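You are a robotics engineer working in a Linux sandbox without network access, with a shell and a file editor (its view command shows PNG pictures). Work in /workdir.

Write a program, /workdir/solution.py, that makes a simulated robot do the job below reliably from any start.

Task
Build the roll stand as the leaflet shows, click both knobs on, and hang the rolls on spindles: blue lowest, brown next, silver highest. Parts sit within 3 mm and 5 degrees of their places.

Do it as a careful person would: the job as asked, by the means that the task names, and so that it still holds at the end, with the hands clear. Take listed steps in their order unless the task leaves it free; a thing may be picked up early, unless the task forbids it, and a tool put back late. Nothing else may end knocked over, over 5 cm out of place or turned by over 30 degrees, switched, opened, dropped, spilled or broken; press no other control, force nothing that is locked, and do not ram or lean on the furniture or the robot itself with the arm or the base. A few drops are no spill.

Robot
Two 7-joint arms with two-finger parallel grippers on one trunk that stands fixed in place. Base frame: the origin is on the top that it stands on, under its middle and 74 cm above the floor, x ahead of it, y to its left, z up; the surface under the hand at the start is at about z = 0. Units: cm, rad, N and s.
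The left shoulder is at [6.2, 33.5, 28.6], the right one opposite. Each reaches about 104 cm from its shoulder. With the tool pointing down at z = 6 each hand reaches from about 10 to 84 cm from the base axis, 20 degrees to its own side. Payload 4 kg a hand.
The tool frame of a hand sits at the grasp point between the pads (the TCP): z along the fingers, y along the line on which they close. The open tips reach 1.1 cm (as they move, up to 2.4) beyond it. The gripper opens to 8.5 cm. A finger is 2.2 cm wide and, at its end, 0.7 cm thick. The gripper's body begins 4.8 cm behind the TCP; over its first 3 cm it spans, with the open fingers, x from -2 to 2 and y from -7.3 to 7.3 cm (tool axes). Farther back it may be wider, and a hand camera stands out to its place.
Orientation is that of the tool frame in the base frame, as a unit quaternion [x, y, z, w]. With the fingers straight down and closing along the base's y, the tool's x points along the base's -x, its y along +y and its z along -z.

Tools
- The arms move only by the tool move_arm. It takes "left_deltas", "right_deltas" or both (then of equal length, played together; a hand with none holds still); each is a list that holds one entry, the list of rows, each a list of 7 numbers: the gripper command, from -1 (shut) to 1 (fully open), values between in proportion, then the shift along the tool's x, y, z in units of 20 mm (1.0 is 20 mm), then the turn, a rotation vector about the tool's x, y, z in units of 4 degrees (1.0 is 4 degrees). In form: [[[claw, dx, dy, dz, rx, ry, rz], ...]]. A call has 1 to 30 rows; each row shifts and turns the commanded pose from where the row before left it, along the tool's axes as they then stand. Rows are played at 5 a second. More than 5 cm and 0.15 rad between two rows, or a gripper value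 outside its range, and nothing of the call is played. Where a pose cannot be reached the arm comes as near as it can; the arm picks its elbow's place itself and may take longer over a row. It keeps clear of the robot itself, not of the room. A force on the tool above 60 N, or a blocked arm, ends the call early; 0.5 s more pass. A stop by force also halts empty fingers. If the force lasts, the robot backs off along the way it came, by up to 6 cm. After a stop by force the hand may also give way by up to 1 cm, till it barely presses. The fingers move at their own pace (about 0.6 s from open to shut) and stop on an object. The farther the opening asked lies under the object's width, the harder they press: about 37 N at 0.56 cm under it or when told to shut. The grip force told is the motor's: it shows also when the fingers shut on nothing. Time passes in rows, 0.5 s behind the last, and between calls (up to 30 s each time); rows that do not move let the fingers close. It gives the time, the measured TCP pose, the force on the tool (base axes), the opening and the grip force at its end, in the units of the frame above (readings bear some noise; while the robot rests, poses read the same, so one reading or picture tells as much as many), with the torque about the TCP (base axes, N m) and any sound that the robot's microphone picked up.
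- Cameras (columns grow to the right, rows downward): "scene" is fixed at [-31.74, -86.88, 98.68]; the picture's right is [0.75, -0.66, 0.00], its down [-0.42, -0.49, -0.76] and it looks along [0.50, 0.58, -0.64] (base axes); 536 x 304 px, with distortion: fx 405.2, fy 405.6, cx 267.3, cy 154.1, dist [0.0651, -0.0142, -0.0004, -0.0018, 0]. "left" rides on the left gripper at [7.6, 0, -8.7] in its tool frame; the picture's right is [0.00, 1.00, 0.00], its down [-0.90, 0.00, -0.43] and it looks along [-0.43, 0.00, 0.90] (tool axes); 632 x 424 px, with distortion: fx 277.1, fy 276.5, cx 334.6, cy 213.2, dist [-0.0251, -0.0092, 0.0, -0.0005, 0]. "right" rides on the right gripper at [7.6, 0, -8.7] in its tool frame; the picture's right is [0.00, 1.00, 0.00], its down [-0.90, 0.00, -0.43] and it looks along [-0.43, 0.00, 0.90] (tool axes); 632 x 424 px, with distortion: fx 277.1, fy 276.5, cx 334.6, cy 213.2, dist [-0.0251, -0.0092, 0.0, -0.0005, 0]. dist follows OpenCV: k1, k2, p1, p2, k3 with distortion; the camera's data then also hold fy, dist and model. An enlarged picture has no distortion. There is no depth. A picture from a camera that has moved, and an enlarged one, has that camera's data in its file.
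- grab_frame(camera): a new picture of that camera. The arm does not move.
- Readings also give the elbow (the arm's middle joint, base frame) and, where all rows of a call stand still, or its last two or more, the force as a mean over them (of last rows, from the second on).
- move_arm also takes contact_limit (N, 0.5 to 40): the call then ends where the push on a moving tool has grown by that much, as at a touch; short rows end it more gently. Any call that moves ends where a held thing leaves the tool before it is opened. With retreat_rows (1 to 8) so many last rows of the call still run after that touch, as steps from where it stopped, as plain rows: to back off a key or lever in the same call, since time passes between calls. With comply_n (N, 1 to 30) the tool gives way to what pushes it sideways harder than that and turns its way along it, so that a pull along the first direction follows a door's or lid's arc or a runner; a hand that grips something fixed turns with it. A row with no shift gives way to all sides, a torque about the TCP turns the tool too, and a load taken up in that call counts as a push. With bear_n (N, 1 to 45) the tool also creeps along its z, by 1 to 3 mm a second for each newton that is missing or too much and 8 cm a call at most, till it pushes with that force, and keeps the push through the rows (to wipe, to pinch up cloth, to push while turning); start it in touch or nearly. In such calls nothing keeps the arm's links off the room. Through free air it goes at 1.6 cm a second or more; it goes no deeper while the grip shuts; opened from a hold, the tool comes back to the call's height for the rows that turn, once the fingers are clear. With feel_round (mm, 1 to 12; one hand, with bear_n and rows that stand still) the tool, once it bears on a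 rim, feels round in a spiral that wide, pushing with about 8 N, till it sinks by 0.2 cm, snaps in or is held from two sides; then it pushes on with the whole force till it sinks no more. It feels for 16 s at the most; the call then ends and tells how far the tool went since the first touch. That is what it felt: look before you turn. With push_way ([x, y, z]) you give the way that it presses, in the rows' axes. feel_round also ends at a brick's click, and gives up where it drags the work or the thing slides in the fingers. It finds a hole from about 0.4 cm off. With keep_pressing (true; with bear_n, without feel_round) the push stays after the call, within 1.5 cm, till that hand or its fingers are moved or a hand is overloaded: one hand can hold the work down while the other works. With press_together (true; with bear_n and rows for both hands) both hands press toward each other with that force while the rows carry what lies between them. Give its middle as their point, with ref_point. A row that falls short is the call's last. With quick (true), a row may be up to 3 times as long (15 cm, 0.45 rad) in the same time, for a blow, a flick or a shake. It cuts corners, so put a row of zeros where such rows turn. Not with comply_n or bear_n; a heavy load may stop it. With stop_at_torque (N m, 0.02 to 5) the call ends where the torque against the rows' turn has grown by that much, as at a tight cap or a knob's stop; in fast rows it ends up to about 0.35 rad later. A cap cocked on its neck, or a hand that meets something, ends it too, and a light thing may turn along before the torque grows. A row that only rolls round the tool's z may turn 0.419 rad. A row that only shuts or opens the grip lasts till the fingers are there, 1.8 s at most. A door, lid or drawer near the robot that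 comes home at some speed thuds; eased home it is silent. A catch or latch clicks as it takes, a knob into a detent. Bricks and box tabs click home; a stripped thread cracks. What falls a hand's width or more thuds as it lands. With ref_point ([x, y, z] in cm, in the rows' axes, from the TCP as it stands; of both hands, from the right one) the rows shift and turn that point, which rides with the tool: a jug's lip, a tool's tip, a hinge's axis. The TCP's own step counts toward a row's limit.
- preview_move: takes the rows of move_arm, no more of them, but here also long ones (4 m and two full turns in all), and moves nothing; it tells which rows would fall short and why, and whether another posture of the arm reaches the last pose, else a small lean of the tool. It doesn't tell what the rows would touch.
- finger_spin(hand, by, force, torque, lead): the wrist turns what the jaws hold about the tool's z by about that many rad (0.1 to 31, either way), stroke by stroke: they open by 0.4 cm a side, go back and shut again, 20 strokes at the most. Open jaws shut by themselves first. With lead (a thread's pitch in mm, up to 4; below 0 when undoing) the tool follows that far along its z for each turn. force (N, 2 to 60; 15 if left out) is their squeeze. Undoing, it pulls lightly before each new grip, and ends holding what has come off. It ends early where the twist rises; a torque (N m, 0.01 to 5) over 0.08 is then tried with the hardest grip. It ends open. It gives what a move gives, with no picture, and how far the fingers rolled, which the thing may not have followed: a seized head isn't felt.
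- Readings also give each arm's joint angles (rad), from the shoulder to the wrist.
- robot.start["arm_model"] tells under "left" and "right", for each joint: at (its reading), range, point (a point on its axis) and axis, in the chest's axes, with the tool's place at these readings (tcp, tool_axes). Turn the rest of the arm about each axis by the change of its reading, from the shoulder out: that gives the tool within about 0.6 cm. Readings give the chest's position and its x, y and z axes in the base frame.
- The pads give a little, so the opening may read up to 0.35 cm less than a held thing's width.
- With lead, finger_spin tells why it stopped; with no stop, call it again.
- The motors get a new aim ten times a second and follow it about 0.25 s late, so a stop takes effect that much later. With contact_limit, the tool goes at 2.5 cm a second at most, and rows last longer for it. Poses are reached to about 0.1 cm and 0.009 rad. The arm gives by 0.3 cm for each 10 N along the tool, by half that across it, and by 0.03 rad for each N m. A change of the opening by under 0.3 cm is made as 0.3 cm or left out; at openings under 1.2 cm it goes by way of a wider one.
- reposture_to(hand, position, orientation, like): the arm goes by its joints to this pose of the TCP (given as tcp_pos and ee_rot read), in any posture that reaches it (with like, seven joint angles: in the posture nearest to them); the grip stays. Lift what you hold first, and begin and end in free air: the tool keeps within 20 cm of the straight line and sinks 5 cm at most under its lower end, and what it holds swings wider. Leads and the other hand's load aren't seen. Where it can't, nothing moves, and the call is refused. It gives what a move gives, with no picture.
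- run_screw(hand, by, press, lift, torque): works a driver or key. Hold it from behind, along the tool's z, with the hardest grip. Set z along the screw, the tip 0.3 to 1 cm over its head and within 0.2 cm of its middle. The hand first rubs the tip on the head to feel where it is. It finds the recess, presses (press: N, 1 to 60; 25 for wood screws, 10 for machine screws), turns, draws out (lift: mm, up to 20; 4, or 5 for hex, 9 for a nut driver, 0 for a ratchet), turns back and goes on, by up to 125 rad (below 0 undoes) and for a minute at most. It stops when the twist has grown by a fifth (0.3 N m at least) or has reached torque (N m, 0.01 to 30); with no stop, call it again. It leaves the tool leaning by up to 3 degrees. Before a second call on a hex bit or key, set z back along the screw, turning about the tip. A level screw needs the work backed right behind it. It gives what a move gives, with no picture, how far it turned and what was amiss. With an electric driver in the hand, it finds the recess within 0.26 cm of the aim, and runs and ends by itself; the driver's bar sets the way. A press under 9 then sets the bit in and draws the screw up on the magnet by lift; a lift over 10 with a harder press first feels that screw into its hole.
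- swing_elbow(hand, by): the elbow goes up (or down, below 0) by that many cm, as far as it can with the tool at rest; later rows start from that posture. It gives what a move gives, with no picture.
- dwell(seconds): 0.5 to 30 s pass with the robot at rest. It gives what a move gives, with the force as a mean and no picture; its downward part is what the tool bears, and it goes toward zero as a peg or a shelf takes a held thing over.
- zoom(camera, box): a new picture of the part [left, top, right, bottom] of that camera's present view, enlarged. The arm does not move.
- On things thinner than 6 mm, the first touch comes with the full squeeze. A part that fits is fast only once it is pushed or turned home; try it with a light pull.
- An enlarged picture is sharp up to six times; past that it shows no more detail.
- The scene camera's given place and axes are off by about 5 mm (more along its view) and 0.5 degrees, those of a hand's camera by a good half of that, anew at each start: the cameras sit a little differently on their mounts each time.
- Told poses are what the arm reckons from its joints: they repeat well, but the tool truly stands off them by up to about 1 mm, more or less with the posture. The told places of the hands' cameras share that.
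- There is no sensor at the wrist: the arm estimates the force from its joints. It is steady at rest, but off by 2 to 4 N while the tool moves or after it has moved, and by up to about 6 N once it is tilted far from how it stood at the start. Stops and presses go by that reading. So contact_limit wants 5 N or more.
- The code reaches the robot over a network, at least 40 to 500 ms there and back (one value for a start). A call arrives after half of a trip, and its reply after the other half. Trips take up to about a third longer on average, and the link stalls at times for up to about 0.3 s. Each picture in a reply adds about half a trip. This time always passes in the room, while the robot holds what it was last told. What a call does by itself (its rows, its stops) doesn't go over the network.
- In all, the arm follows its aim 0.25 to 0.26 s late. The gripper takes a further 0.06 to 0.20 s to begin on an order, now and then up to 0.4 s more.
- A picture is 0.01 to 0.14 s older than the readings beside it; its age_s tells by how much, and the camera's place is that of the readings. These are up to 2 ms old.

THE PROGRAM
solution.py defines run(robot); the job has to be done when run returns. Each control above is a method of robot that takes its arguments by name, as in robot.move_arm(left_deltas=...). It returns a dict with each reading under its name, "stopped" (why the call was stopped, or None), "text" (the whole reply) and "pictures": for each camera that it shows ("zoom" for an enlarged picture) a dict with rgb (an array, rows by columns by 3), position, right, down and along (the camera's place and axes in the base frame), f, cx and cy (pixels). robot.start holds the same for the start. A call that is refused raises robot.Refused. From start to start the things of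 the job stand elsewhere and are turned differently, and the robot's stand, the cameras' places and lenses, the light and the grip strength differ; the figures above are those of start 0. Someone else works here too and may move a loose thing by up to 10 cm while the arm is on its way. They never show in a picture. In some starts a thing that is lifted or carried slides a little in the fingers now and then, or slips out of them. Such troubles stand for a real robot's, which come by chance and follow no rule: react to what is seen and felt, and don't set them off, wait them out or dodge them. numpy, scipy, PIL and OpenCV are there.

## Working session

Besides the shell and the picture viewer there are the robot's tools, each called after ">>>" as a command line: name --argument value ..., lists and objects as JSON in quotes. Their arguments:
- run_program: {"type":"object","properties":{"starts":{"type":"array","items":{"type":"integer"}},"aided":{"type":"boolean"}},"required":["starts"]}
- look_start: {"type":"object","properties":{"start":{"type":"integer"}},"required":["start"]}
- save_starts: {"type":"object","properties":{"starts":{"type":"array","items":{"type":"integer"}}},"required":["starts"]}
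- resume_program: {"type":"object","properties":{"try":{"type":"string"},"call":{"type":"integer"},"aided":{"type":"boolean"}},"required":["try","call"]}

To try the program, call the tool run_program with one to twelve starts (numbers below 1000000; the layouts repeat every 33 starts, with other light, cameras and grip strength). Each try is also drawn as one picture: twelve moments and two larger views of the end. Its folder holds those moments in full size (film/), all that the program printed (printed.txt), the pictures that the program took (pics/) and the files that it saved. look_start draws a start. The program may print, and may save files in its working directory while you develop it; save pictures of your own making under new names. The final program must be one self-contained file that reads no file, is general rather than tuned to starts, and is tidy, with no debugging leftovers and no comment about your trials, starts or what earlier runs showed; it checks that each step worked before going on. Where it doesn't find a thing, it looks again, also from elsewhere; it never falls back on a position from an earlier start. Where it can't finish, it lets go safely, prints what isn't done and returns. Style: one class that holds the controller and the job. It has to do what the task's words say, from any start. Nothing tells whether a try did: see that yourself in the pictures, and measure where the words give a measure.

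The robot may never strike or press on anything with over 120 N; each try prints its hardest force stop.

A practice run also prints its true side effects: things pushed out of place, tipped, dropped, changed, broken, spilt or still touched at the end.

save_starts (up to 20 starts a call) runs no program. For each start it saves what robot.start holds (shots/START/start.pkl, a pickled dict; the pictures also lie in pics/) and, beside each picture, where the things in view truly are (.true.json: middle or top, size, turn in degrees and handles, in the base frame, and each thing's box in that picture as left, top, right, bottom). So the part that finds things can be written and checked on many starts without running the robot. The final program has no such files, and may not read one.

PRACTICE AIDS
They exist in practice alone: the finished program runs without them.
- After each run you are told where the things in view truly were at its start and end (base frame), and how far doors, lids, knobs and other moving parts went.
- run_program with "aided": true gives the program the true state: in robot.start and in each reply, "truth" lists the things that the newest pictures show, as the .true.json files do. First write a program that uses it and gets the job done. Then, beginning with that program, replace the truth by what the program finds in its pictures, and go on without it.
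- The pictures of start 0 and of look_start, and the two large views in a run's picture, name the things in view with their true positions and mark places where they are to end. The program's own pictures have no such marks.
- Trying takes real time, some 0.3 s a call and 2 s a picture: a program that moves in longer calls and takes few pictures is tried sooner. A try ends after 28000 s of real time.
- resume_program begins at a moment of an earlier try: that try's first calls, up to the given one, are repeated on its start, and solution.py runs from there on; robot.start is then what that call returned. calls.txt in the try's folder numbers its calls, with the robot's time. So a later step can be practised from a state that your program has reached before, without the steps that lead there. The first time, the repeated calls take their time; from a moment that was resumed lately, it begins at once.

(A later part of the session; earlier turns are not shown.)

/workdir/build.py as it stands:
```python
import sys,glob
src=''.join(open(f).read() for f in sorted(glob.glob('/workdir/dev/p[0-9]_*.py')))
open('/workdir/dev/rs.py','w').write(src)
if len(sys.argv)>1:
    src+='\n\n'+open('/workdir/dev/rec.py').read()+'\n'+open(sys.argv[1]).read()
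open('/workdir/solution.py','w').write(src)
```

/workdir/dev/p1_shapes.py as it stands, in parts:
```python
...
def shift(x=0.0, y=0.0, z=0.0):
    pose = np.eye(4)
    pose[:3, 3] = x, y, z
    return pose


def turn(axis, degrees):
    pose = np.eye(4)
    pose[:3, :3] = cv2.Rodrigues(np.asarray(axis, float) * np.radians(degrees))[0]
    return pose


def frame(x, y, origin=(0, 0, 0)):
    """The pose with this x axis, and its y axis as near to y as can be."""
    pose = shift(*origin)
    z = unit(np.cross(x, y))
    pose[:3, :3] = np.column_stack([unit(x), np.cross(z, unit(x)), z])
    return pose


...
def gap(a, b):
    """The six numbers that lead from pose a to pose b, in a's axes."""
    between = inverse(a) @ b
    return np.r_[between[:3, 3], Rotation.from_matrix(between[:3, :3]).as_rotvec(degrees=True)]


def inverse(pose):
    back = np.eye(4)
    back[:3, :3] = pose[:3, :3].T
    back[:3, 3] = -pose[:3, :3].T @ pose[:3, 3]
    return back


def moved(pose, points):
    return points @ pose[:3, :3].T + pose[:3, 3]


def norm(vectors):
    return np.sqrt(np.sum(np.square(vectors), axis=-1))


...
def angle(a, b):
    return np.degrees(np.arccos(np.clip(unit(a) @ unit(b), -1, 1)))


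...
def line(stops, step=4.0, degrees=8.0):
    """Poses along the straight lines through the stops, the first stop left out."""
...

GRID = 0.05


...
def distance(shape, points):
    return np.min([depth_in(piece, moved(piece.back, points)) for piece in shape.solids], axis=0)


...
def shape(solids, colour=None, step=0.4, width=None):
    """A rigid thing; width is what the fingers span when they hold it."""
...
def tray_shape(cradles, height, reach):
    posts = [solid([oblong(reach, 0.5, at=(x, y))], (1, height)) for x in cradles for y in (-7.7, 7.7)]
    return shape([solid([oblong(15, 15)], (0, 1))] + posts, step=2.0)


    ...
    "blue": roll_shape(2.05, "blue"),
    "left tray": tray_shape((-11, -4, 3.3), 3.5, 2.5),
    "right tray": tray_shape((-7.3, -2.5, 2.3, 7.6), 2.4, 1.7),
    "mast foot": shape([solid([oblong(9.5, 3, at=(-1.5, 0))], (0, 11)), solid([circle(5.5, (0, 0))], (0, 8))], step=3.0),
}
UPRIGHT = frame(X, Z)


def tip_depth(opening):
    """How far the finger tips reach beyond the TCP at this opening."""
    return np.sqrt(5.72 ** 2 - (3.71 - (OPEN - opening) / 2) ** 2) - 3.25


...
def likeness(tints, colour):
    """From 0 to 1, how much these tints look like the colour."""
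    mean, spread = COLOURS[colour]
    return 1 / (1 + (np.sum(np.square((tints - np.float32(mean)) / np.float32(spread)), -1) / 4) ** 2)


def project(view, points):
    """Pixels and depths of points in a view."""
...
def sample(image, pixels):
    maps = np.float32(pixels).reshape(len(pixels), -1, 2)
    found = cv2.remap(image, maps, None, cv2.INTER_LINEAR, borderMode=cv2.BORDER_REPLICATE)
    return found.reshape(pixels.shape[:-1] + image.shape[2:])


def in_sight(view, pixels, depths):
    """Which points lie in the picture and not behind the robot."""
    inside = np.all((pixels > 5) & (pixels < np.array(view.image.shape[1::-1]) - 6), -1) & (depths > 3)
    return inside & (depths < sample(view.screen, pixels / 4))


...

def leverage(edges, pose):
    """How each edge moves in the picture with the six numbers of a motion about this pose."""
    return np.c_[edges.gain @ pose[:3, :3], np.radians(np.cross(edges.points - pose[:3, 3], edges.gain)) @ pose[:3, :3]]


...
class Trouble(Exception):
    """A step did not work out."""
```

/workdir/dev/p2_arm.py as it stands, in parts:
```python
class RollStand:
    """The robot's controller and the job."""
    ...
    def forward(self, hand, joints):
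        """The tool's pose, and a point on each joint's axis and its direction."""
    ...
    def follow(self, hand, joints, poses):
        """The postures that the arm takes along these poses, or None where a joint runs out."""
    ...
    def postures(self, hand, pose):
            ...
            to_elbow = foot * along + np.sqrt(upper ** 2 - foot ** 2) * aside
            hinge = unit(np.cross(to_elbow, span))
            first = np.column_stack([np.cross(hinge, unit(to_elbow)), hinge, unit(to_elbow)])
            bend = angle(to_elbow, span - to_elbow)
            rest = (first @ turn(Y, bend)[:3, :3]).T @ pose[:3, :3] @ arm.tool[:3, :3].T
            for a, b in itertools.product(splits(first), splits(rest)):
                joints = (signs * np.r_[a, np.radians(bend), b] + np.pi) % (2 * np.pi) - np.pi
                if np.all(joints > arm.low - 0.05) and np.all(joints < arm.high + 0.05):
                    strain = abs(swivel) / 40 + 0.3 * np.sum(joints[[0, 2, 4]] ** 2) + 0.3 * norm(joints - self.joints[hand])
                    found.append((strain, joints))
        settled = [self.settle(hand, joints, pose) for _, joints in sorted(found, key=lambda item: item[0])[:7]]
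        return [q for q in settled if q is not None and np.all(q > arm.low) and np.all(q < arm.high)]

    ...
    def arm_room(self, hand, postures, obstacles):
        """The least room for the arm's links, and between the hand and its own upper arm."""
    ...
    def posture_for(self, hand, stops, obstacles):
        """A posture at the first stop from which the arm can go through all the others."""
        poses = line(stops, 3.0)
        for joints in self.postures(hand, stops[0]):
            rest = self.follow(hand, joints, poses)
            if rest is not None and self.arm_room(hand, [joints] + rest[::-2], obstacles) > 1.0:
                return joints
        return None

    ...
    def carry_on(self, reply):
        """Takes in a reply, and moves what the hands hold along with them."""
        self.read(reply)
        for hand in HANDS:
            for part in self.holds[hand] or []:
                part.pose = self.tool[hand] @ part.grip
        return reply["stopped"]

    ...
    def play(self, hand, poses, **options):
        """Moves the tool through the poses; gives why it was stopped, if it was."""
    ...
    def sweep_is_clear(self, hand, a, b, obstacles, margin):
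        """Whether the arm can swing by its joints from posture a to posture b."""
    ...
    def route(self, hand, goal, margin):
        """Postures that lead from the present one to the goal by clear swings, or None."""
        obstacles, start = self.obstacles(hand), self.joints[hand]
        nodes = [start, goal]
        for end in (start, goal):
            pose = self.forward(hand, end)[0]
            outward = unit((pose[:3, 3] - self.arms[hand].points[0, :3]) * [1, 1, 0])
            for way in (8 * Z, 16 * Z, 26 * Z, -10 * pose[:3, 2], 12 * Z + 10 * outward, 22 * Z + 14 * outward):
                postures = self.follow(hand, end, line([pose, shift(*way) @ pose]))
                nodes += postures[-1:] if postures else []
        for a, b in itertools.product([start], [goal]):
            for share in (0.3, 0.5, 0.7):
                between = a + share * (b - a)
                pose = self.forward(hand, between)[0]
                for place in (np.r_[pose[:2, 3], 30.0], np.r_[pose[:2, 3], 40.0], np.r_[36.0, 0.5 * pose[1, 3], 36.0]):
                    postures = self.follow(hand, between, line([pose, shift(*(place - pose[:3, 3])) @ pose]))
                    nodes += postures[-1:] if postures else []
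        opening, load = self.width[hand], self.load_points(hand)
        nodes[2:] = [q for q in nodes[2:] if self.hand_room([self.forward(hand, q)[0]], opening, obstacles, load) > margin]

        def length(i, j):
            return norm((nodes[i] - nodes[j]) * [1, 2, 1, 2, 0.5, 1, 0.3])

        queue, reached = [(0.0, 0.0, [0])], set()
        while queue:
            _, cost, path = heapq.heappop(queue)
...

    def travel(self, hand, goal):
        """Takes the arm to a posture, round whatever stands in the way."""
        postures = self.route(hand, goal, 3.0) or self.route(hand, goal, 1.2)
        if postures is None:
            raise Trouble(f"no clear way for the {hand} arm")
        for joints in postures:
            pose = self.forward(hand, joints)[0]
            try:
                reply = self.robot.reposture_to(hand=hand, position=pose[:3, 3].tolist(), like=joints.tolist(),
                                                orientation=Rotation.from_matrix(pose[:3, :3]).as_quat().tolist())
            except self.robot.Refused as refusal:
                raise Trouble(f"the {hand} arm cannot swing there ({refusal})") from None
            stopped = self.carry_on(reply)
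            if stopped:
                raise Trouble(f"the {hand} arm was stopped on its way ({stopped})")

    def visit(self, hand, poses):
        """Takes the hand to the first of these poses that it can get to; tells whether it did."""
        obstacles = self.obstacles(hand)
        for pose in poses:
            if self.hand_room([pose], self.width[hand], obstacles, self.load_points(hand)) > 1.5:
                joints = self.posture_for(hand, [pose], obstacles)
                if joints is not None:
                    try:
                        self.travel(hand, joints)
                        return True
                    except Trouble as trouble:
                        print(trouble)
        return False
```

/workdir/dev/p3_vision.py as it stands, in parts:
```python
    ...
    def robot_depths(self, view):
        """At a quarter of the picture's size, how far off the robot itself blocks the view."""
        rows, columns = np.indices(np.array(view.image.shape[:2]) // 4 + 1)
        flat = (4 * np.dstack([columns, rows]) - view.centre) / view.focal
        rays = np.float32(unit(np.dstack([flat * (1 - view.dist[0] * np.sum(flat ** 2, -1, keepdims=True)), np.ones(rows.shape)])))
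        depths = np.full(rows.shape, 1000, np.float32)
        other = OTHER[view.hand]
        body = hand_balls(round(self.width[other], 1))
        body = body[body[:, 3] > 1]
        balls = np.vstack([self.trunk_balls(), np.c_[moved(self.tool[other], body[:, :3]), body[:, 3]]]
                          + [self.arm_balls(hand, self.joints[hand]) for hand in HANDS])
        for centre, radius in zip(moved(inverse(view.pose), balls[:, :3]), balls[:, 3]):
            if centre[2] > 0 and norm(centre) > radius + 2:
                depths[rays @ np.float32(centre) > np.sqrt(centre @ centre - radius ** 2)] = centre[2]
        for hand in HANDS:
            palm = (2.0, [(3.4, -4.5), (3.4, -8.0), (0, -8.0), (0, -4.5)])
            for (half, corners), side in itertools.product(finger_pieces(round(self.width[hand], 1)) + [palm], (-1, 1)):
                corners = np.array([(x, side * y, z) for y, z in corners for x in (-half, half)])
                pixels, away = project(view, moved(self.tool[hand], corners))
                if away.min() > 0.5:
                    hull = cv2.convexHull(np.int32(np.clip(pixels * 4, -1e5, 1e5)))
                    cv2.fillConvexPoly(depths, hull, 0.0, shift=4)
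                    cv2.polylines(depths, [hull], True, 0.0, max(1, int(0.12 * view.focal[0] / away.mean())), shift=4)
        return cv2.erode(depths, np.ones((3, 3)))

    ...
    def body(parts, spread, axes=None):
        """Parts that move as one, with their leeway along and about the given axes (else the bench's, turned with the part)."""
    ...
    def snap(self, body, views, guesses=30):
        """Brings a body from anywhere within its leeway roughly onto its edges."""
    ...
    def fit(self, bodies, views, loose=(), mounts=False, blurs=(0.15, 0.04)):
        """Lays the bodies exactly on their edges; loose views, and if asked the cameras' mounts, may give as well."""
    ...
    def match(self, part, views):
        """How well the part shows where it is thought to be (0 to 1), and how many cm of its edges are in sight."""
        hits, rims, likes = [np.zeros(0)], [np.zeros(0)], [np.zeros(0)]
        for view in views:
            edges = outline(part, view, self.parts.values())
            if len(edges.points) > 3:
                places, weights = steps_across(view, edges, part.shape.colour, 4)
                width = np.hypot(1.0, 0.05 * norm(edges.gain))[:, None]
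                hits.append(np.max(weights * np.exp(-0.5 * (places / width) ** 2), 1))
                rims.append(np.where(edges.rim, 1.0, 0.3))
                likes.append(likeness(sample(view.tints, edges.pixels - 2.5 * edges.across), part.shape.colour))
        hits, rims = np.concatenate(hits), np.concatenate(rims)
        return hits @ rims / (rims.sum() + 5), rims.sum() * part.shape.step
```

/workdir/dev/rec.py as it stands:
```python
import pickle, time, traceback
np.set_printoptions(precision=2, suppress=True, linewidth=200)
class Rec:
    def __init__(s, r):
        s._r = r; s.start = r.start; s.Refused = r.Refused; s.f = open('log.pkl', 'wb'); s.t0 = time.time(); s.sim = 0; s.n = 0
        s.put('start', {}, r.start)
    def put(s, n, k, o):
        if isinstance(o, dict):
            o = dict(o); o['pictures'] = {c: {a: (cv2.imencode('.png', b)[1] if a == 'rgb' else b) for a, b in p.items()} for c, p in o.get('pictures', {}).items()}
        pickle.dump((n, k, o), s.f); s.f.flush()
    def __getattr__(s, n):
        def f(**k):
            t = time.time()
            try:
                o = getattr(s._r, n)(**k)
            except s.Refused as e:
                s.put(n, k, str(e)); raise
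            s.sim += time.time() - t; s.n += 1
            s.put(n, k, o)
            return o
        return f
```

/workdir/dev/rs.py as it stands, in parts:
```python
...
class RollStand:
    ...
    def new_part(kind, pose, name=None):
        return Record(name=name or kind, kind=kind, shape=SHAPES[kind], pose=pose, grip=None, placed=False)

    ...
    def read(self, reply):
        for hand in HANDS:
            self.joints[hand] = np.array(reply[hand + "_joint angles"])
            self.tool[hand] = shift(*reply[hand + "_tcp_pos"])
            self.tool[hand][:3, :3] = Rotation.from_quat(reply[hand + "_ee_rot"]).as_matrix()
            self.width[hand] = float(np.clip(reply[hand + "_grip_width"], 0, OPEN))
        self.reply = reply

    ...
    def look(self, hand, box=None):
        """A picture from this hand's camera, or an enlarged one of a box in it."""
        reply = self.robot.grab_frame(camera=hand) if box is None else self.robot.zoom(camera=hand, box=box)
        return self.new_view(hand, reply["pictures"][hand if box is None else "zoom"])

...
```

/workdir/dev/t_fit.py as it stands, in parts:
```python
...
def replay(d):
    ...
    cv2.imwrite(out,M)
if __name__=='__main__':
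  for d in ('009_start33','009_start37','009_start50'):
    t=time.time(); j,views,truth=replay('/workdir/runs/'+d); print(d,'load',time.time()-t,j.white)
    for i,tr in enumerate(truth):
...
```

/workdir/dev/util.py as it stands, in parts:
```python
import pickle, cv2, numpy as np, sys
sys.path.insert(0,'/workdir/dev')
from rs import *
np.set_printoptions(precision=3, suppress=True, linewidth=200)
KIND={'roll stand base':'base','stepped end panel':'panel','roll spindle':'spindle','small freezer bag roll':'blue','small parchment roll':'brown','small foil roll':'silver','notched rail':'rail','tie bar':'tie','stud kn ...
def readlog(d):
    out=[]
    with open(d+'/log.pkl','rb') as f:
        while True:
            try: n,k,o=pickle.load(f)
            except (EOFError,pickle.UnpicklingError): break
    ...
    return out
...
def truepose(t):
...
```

View /workdir/pics/m.png

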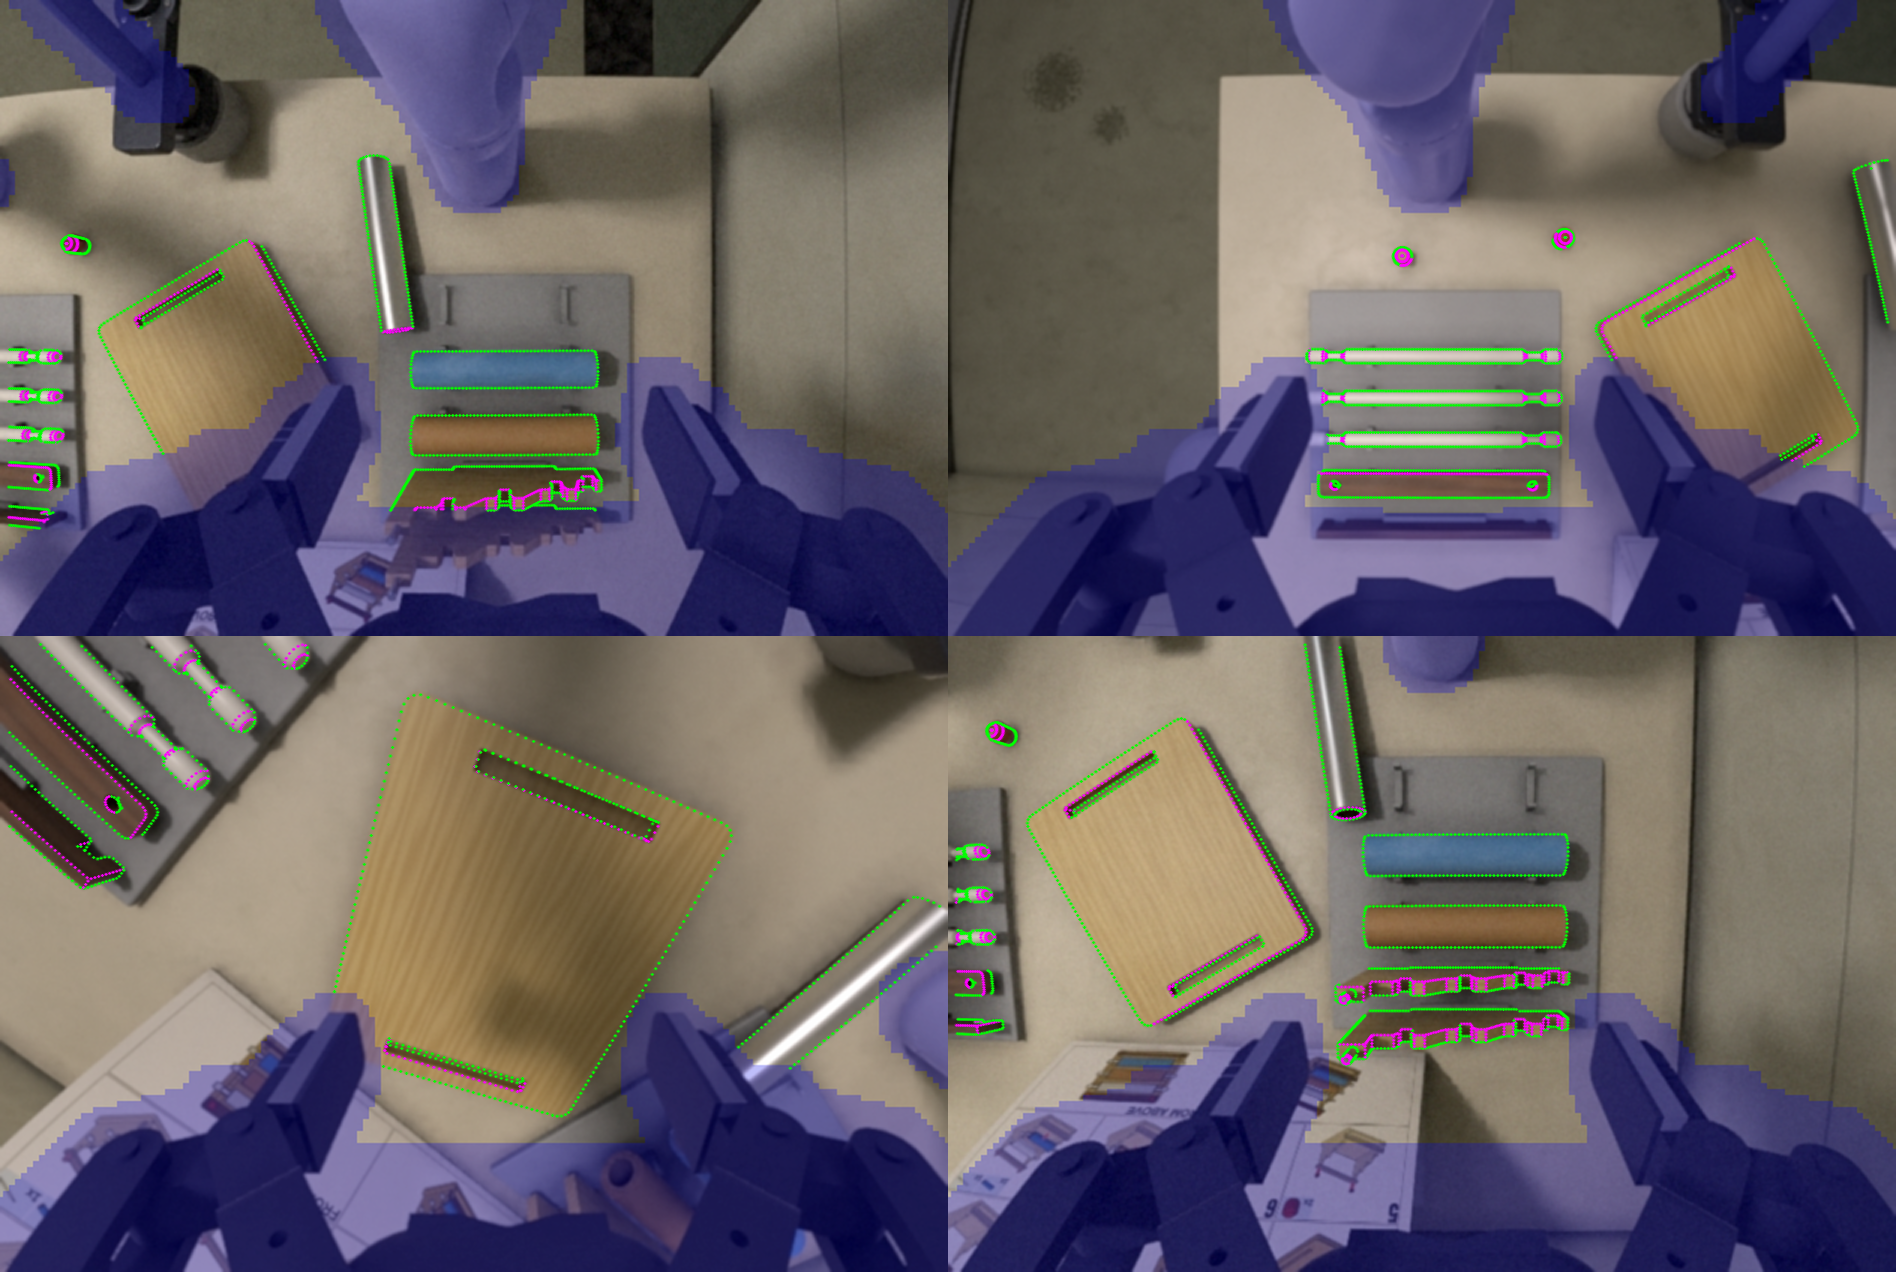

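```bash
cd /workdir/dev && python3 - <<'EOF'
s=open('p3_vision.py').read()
s=s.replace("palm = (2.0, [(3.4, -4.5), (3.4, -8.0), (0, -8.0), (0, -4.5)])","palm = (1.7, [(3.4, -4.8), (3.4, -8.0), (0, -8.0), (0, -4.8)])")
s=s.replace('''                    hull = cv2.convexHull(np.int32(np.clip(pixels * 4, -1e5, 1e5)))
                    cv2.fillConvexPoly(depths, hull, 0.0, shift=4)
                    cv2.polylines(depths, [hull], True, 0.0, max(1, int(0.12 * view.focal[0] / away.mean())), shift=4)
''','''                    cv2.fillConvexPoly(depths, cv2.convexHull(np.int32(np.clip(pixels * 4, -1e5, 1e5))), 0.0, shift=4)
''')
s=s.replace('''        hits, rims, likes = [np.zeros(0)], [np.zeros(0)], [np.zeros(0)]
''','''        hits, rims = [np.zeros(0)], [np.zeros(0)]
''')
s=s.replace('''                likes.append(likeness(sample(view.tints, edges.pixels - 2.5 * edges.across), part.shape.colour))
''','')
s+='''
    def plan_view(self, part, views, cells, height):
        """Seen from above at this height: where the part's colour shows, and how strong and which way the edges run."""
        points = np.dstack([cells, np.full(cells.shape[:2], height)])
        total, count = np.zeros((3,) + cells.shape[:2], np.float32), np.zeros(cells.shape[:2], np.float32)
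        for view in views:
            pixels, depths = project(view, points)
            taken = np.zeros(view.image.shape[:2], np.float32)
            for other in self.parts.values():
                corners, away = project(view, moved(other.pose, other.shape.points))
                if other is not part and other.shape.colour != "grey" and np.sum(away > 1) > 2:
                    cv2.fillConvexPoly(taken, cv2.convexHull(np.int32(corners[away > 1])), 1.0)
            free = in_sight(view, pixels, depths) & (sample(cv2.dilate(taken, np.ones((5, 5))), pixels) < 0.5)
            tints = sample(cv2.blur(view.tints, (2, 2)), pixels)
            total += free * np.array([likeness(tints, part.shape.colour), *edge_field(tints * [2, 2, 1], 0.06)])
            count += free
        total[0] += 0.1 * 0.2
        return total / (count + 0.1)

    def candidates(self, part, rest, views, area, count):
        """The poses in the area at which the part, resting this way, gets the most votes from the views."""
        cells = np.dstack(np.meshgrid(*[np.arange(low - 18, high + 18, CELL) for low, high in area]))
        size = [fft.next_fast_len(n) for n in cells.shape[:2]]
        heights = moved(rest, part.shape.points)[:, 2]
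        layers = np.linspace(heights.min(), heights.max(), 5 if np.ptp(heights) > 6 else 2)
        half = int(part.shape.radius / CELL) + 6
        patch = np.dstack(np.meshgrid(*[CELL / 3 * np.arange(-3 * half - 1, 3 * half + 2)] * 2))
        yaws = np.arange(0, 360 if part.kind == "panel" else 180, max(3, 30 / part.shape.radius))
        votes = np.zeros((len(yaws), size[0], size[1] // 2 + 1), np.complex64)
        for low, high in zip(layers, layers[1:]):
            fields = fft.rfft2(self.plan_view(part, views, cells, (low + high) / 2)[:3 if len(layers) == 2 else 1], size)
            foot = np.float32(np.any([distance(part.shape, moved(inverse(rest), np.dstack([patch, np.full(patch.shape[:2], z)]))) < 0.05
                                      for z in np.linspace(low + 0.15, high - 0.15, 5)], 0))
            for k, yaw in enumerate(yaws):
                turned = cv2.warpAffine(foot, cv2.getRotationMatrix2D([3 * half + 1] * 2, -yaw, 1), foot.shape)
                inside = cv2.resize(turned, [2 * half + 1] * 2, interpolation=cv2.INTER_AREA)
                ring, sides = cv2.dilate(inside, np.ones((7, 7))) - inside, edge_field(inside[..., None], 0.3)
                kernels = [inside / inside.sum() - 0.6 * ring / ring.sum(), *sides / np.hypot(*sides).sum()]
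                votes[k] += np.sum(fields * np.conj(fft.rfft2(np.float32(kernels[:len(fields)]), size)), 0)
        votes = np.roll(fft.irfft2(votes, size), (half, half), (1, 2))[:, :cells.shape[0], :cells.shape[1]]
        votes[:, np.any((cells < np.transpose(area)[0]) | (cells > np.transpose(area)[1]), -1)] = -9
        poses = []
        for _ in range(count):
            k, row, column = np.unravel_index(np.argmax(votes), votes.shape)
            poses.append(shift(*cells[row, column]) @ turn(Z, yaws[k]) @ rest)
            alike = abs(np.sin(np.radians(yaws - yaws[k]) * 180 / (yaws[-1] + yaws[1]))) < 1.5 / part.shape.radius
            votes[alike] -= 9 * (norm(cells - cells[row, column]) < 2.2)
        return poses

    def find(self, part, views, rests, area, count=5):
        """Looks for the part all over the area; gives the match at the best place, where it leaves the part."""
        found = []
        for rest, spread in rests:
            for pose in self.candidates(part, rest, views, area, count):
                part.pose = pose
                self.snap(self.body([part], spread), views, 12)
                self.fit([self.body([part], spread)], views, blurs=(0.2,))
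                score, seen = self.match(part, views)
                found.append((score * min(1.0, seen / part.shape.radius / 2.5) * (not self.overlaps(part)), part.pose))
        self.found = found
        score, part.pose = max(found, key=lambda item: item[0])
        return score

    def overlaps(self, part):
        """Whether the part would reach deep into the bench or into another part."""
        points = moved(part.pose, part.shape.points)
        return points[:, 2].min() < -0.7 or any(
            np.mean(distance(other.shape, moved(inverse(other.pose), points)) < -0.1) > 0.12
            for other in self.parts.values() if other is not part and other.shape.colour != "grey")
'''
open('p3_vision.py','w').write(s)
s=open('p1_shapes.py').read()
s=s.replace('''def leverage(edges, pose):''','''def edge_field(image, strong):
    """Cosine and sine of twice the direction across each edge, faded out where the step is less than strong."""
    down, right = np.gradient(image, axis=(0, 1))
    return np.array([np.sum(right ** 2 - down ** 2, -1), 2 * np.sum(right * down, -1)]) / (np.sum(right ** 2 + down ** 2, -1) + strong ** 2)


def leverage(edges, pose):''')
s=s.replace('''GRID = 0.05
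''','''GRID, CELL = 0.05, 0.5
''')
s=s.replace("(0, 1))] + posts, step=2.0)","(0, 1))] + posts, \"grey\", step=1.0)")
s=s.replace('''UPRIGHT = frame(X, Z)
''','''UPRIGHT, ON_END = frame(X, Z), frame(Z, Y)

# How each kind of part rests at first, and the leeway of that guess.
FLAT, RACKED, LOOSE = (0.7, 0.7, 0.1, 0.2, 0.2, 2.5), (0.8, 0.8, 0.3, 1.0, 0.7, 2.5), (0.8, 0.8, 0.9, 0.1, 4.0, 2.5)
RESTS = {"base": [(np.eye(4), FLAT)], "left tray": [(np.eye(4), FLAT)], "right tray": [(np.eye(4), FLAT)],
         "panel": [(shift(z=2) @ UPRIGHT, (1.2, 1.2, 0.2, 1.0, 0.5, 3.0))], "rail": [(shift(z=2.5) @ UPRIGHT, RACKED)],
         "tie": [(shift(z=2.3), RACKED)], "spindle": [(shift(z=2.6), RACKED)],
         "silver": [(shift(z=2.4), LOOSE)], "brown": [(shift(z=3.4), LOOSE)], "blue": [(shift(z=3.3), LOOSE)],
         "knob": [(shift(z=1.5) @ ON_END, (0.5, 0.5, 0.5, 1, 1, 0.1))]}
''')
open('p1_shapes.py','w').write(s)
EOF
python3 ../build.py; cat > t_find.py <<'EOF'
from t_fit import *
def err(p,truth):
    best=None
    for tr in truth:
        k,P=truepose(tr)
        if k is None and 'drain' in tr['name'] and 'tray' in p.kind: k=p.kind; P=shift(*tr['centre'][:2])@turn(Z,tr['yaw']+90)
        if k==p.kind:
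            d=p.pose[:3,3]-P[:3,3]; a=angle(p.pose[:3,0],P[:3,0])
            if k!='panel' and k!='knob': a=min(a,180-a)
            if best is None or norm(d)<norm(best[:3]): best=np.r_[d,a]
    return best
if __name__=='__main__':
  for d in sys.argv[1:]:
    j,views,truth=replay('/workdir/runs/'+d); print(d)
    views=views[:3]
    for name in ['base','tie','rail','spindle 1','spindle 2','spindle 3','blue','brown','panel 1','panel 2','left tray','right tray','knob 1','knob 2','silver']:
        kind=name.rstrip(' 123'); p=j.new_part(kind,np.eye(4),name); t=time.time()
        area=[(-3,51),(-60,70)]
        if name=='left tray': area=[(20,45),(10,70)]
        if name=='right tray': area=[(20,45),(-55,0)]
        sc=j.find(p,views,RESTS[kind],area,10 if kind in('panel','silver') else 4); j.parts[name]=p
        fs=sorted(j.found,key=lambda f:-f[0]); oth=[round(float(f[0]),2) for f in fs if norm(f[1][:3,3]-p.pose[:3,3])>.6 or abs(f[1][:3,0]@p.pose[:3,0])<.99][:4]
        print(f'{name:10s} {sc:.2f} rank {[f[0] for f in j.found].index(sc)}',np.round(err(p,truth),1),oth,round(time.time()-t,1))
EOF
python3 t_find.py 009_start33 009_start37 009_start50
```

```text
009_start33
base       0.53 rank 1 [-0.2  0.3 -0.2  0.3] [0.28] 0.6
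tie        0.73 rank 0 [-0.3  0.2 -0.3  0.4] [0.58, 0.57, 0.5] 0.5
rail       0.63 rank 0 [-0.2  0.3 -0.3  0.5] [0.52, 0.49, 0.46] 0.5
spindle 1  0.47 rank 0 [-0.3  0.2 -0.5  0.5] [0.47, 0.47, 0.37] 0.5
spindle 2  0.47 rank 1 [-0.3  0.2 -0.5  0.4] [0.47, 0.34, 0.32] 0.6
spindle 3  0.47 rank 0 [-0.3  0.2 -0.5  0.4] [0.34, 0.32, 0.29] 0.6
blue       0.55 rank 0 [-0.1  0.1  0.1  0.8] [0.52, 0.51, 0.44] 0.4
brown      0.66 rank 0 [-0.2  0.   0.2  0.8] [0.58, 0.56] 0.4
panel 1    0.44 rank 1 [-0.2  0.   0.1  0.9] [0.41, 0.36, 0.31, 0.24] 1.8
panel 2    0.49 rank 6 [-0.3 -0.   0.1  1.2] [0.34, 0.28, 0.25, 0.21] 1.8
left tray  0.33 rank 0 [-0.2  0.2 -0.1  0. ] [0.27, 0.21, 0.19] 0.8
right tray 0.39 rank 1 [-0.3  0.4 -0.3 90. ] [0.3, 0.28] 1.0
knob 1     0.49 rank 1 [-0.3  0.2 -0.2  1. ] [0.44, 0.11, 0.0] 0.3
knob 2     0.44 rank 0 [-0.3  0.3 -0.2  1.5] [0.11, 0.0, 0.0] 0.4
silver     0.48 rank 9 [0.2 0.2 0.1 4.5] [0.41, 0.35, 0.29, 0.29] 0.7
009_start37
base       0.55 rank 0 [-0.1 -0.2  0.   0.3] [0.32, 0.27] 0.6
tie        0.78 rank 0 [-0.1 -0.2  0.1  0.4] [0.63, 0.62, 0.29] 0.4
rail       0.72 rank 1 [-0.1 -0.2  0.4  1.1] [0.65, 0.61, 0.6] 0.4
spindle 1  0.51 rank 0 [-0.1 -0.1  0.1  0.6] [0.5, 0.5, 0.35] 0.5
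spindle 2  0.50 rank 1 [-0.1 -0.2  0.1  0.6] [0.5, 0.37, 0.35] 0.5
spindle 3  0.50 rank 0 [-0.1 -0.2  0.1  0.6] [0.37, 0.35, 0.33] 0.5
blue       0.70 rank 0 [-0.1 -0.2  0.1  1.1] [0.54] 0.4
brown      0.61 rank 0 [-0.1 -0.  -0.2  0.5] [0.45, 0.43] 0.4
panel 1    0.56 rank 1 [-0.1 -0.1 -0.3  0.1] [0.37, 0.35, 0.29, 0.28] 1.9
panel 2    0.42 rank 5 [-0.  -0.  -0.3  0.1] [0.27, 0.26, 0.25, 0.24] 2.0
left tray  0.31 rank 0 [-0.2 -0.1 -0.3  0.1] [0.25, 0.24] 0.9
right tray 0.47 rank 1 [-0.1 -0.1  0.1 89.6] [0.38, 0.38] 0.9
knob 1     0.58 rank 1 [-0.1 -0.2  0.1  1.7] [0.56, 0.12, 0.1] 0.3
knob 2     0.56 rank 0 [-0.1 -0.2  0.1  1.2] [0.12, 0.1, 0.0] 0.3
silver     0.44 rank 0 [-0.  -0.3 -0.1  3.9] [0.34, 0.32, 0.29, 0.24] 0.7
009_start50
base       0.60 rank 0 [-0.1  0.1  0.2  0.2] [0.33] 0.6
tie        0.61 rank 0 [-0.3 -0.1  0.1  1.1] [0.5, 0.49, 0.45] 0.5
rail       0.50 rank 0 [-0.2 -0.1  0.2  0.5] [0.42, 0.4, 0.39] 0.4
spindle 1  0.50 rank 1 [-0.3 -0.   0.1  0.2] [0.45, 0.42, 0.32] 0.5
spindle 2  0.45 rank 1 [-0.3 -0.1  0.   0.1] [0.42, 0.32, 0.3] 0.6
spindle 3  0.42 rank 0 [-0.3 -0.1 -0.1  0.2] [0.33, 0.32, 0.3] 0.6
blue       0.66 rank 0 [0.2 0.  0.3 0.8] [0.62, 0.52, 0.37] 0.3
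brown      0.66 rank 1 [0.3 0.1 0.  1.4] [0.42, 0.11] 0.3
panel 1    0.53 rank 1 [ 0.4  0.1 -0.   1.2] [0.31, 0.17, 0.14, 0.14] 1.4
panel 2    0.27 rank 3 [-15.1 -20.5   0.   90.4] [0.2, 0.17, 0.14, 0.06] 1.8
left tray  0.35 rank 0 [0.1 0.1 0.1 0.4] [0.31, 0.23, 0.16] 0.6
right tray 0.39 rank 1 [-0.3 -0.  -0.1 89.8] [0.28, 0.2, 0.19] 0.9
knob 1     0.51 rank 0 [-0.3  0.1  0.   1.7] [0.5, 0.08, 0.05] 0.3
knob 2     0.50 rank 0 [-0.1  0.   0.3  3.8] [0.12, 0.08, 0.05] 0.3
silver     0.41 rank 0 [ 21.3 -11.6   0.3  65.4] [0.37, 0.35, 0.32, 0.3] 0.8
```

```bash
cd /workdir/dev && python3 - <<'EOF'
s=open('p2_arm.py').read()
a=s.index("    def travel(self, hand, goal):"); b=s.index("    def visit(self, hand, poses):")
s=s[:a]+'''    def swing(self, hand, goal):
        """Goes to a posture along the curve on which the joints turn evenly."""
        start = self.joints[hand]
        shares = np.linspace(0, 1, 25)
        poses = [self.forward(hand, start + share * (goal - start))[0] for share in shares]
        ways = np.array([gap(a, b) for a, b in zip(poses, poses[1:])])
        rows = np.r_[0, np.cumsum(np.maximum(norm(ways[:, :3]) / 3.6, norm(ways[:, 3:]) / 7) + 1e-6)]
        marks = np.r_[np.linspace(0.4, rows[-1] - 0.4, int(rows[-1]) + 2) if rows[-1] > 1 else [], rows[-1]]
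        poses = [self.forward(hand, start + share * (goal - start))[0] for share in np.interp(marks, rows, shares)]
        postures, stopped = self.follow(hand, start, poses), None
        obstacles = self.obstacles(hand)
        if postures is not None and (np.abs(postures[-1] - goal).max() < 1.2 and self.arm_room(hand, postures[::2], obstacles)
                                     > min(1.0, self.arm_room(hand, [start, goal], obstacles) - 0.3)):
            stopped = self.play(hand, poses)
        if not stopped and np.abs(self.joints[hand] - goal).max() > 0.25:
            try:
                stopped = self.carry_on(self.robot.reposture_to(
                    hand=hand, position=poses[-1][:3, 3].tolist(), like=goal.tolist(),
                    orientation=Rotation.from_matrix(poses[-1][:3, :3]).as_quat().tolist()))
            except self.robot.Refused as refusal:
                raise Trouble(f"the {hand} arm cannot swing there ({refusal})") from None
        if stopped:
            raise Trouble(f"the {hand} arm was stopped on its way ({stopped})")

    def travel(self, hand, goal):
        """Takes the arm to a posture, round whatever stands in the way."""
        postures = self.route(hand, goal, 3.0) or self.route(hand, goal, 1.2)
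        if postures is None:
            raise Trouble(f"no clear way for the {hand} arm")
        for joints in postures:
            self.swing(hand, joints)

'''+s[b:]
s=s.replace('''        for a, b in itertools.product([start], [goal]):
            for share in (0.3, 0.5, 0.7):
                between = a + share * (b - a)
                pose = self.forward(hand, between)[0]
                for place in (np.r_[pose[:2, 3], 30.0], np.r_[pose[:2, 3], 40.0], np.r_[36.0, 0.5 * pose[1, 3], 36.0]):
                    postures = self.follow(hand, between, line([pose, shift(*(place - pose[:3, 3])) @ pose]))
                    nodes += postures[-1:] if postures else []
''','''        for between in np.linspace(start, goal, 5)[1:-1]:
            pose = self.forward(hand, between)[0]
            for place in (np.r_[pose[:2, 3], 30.0], np.r_[pose[:2, 3], 40.0], np.r_[36.0, 0.5 * pose[1, 3], 36.0]):
                postures = self.follow(hand, between, line([pose, shift(*(place - pose[:3, 3])) @ pose]))
                nodes += postures[-1:] if postures else []
''')
s=s.replace('''        obstacles, start = self.obstacles(hand), self.joints[hand]
        nodes = [start, goal]
''','''        obstacles, start = self.obstacles(hand), self.joints[hand]
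        if self.sweep_is_clear(hand, start, goal, obstacles, margin):
            return [goal]
        nodes = [start, goal]
''')
# natural posture first
s=s.replace('''        poses = line(stops, 3.0)
        for joints in self.postures(hand, stops[0]):
''','''        poses = line(stops, 3.0)
        for joints in self.postures(hand, stops[0]):
''')
s=s.replace("0.3 * norm(joints - self.joints[hand])","0.5 * norm(joints - self.joints[hand])")
open('p2_arm.py','w').write(s)

s=open('p1_shapes.py').read()
s=s.replace('''def tip_depth(opening):''','''def viewpoint(target, reach, yaw, lean=0.0):
    """The tool pose whose camera looks at the target from so far, leaning so much from straight down."""
    camera = shift(*target) @ turn(Z, yaw) @ turn(Y, -lean) @ DOWN @ shift(z=-reach)
    return camera @ turn(Y, CAMERA_PITCH) @ shift(*-CAMERA)


def tip_depth(opening):''')
s=s.replace("UPRIGHT, ON_END = frame(X, Z), frame(Z, Y)\n","UPRIGHT, ON_END, DOWN = frame(X, Z), frame(Z, Y), frame(-X, Y)\nCAMERA, CAMERA_PITCH = np.array([7.65, 0, -8.66]), 25.4\n")
open('p1_shapes.py','w').write(s)
EOF
cat > h_survey.py <<'EOF'
def run(robot):
    robot = Rec(robot); j = RollStand(robot)
    views = []
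    def see(hand, poses):
        ok = j.visit(hand, poses)
        print(hand, ok, j.tool[hand][:3, 3].round(), j.joints[hand].round(1), j.reply['t'])
        if ok: views.append(j.look(hand))
    for hand, s in (('left', 1), ('right', -1)):
        see(hand, [viewpoint((x, 31 * s, 0), 52, yaw) for yaw in (-15, -40) for x in (25, 30)])
    base = j.new_part('base', np.eye(4)); j.find(base, views, RESTS['base'], [(15, 50), (-25, 35)]); j.parts['base'] = base
    B = base.pose[:3, 3]
    j.limits = [(Z, 19.0), (-X, -62.0), (-Y, -(B[1] + 56))]
    see('right', [viewpoint((34, B[1] - 30, 0), 46, -100)])
    for yaw, lean in ((-170, 5), (-50, 15)):
        see('right', [viewpoint(B + 2 * Z, r, yaw * k, lean) for k in (1, .8, .6) for r in (34, 38)])
    see('right', [viewpoint((18, -48, 0), 46, -45)])
    see('left', [viewpoint((36, B[1] + 34, 0), 48, -100)])
    for yaw, lean in ((-170, 5), (-50, 15)):
        see('left', [viewpoint(B + 2 * Z, r, yaw * k, lean) for k in (1, .8, .6) for r in (34, 38)])
    see('left', [viewpoint((20, y, 0), 48, -45) for y in (B[1] + 36, B[1] + 30, B[1] + 25)])
    see('left', [viewpoint((22, 12, 0), 48, -20)])
    print(round(time.time() - robot.t0), round(robot.sim))
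EOF
python3 ../build.py h_survey.py 2>&1 | tail -1; cd ..; python3 build.py dev/h_survey.py
```

```text
(no output)
```

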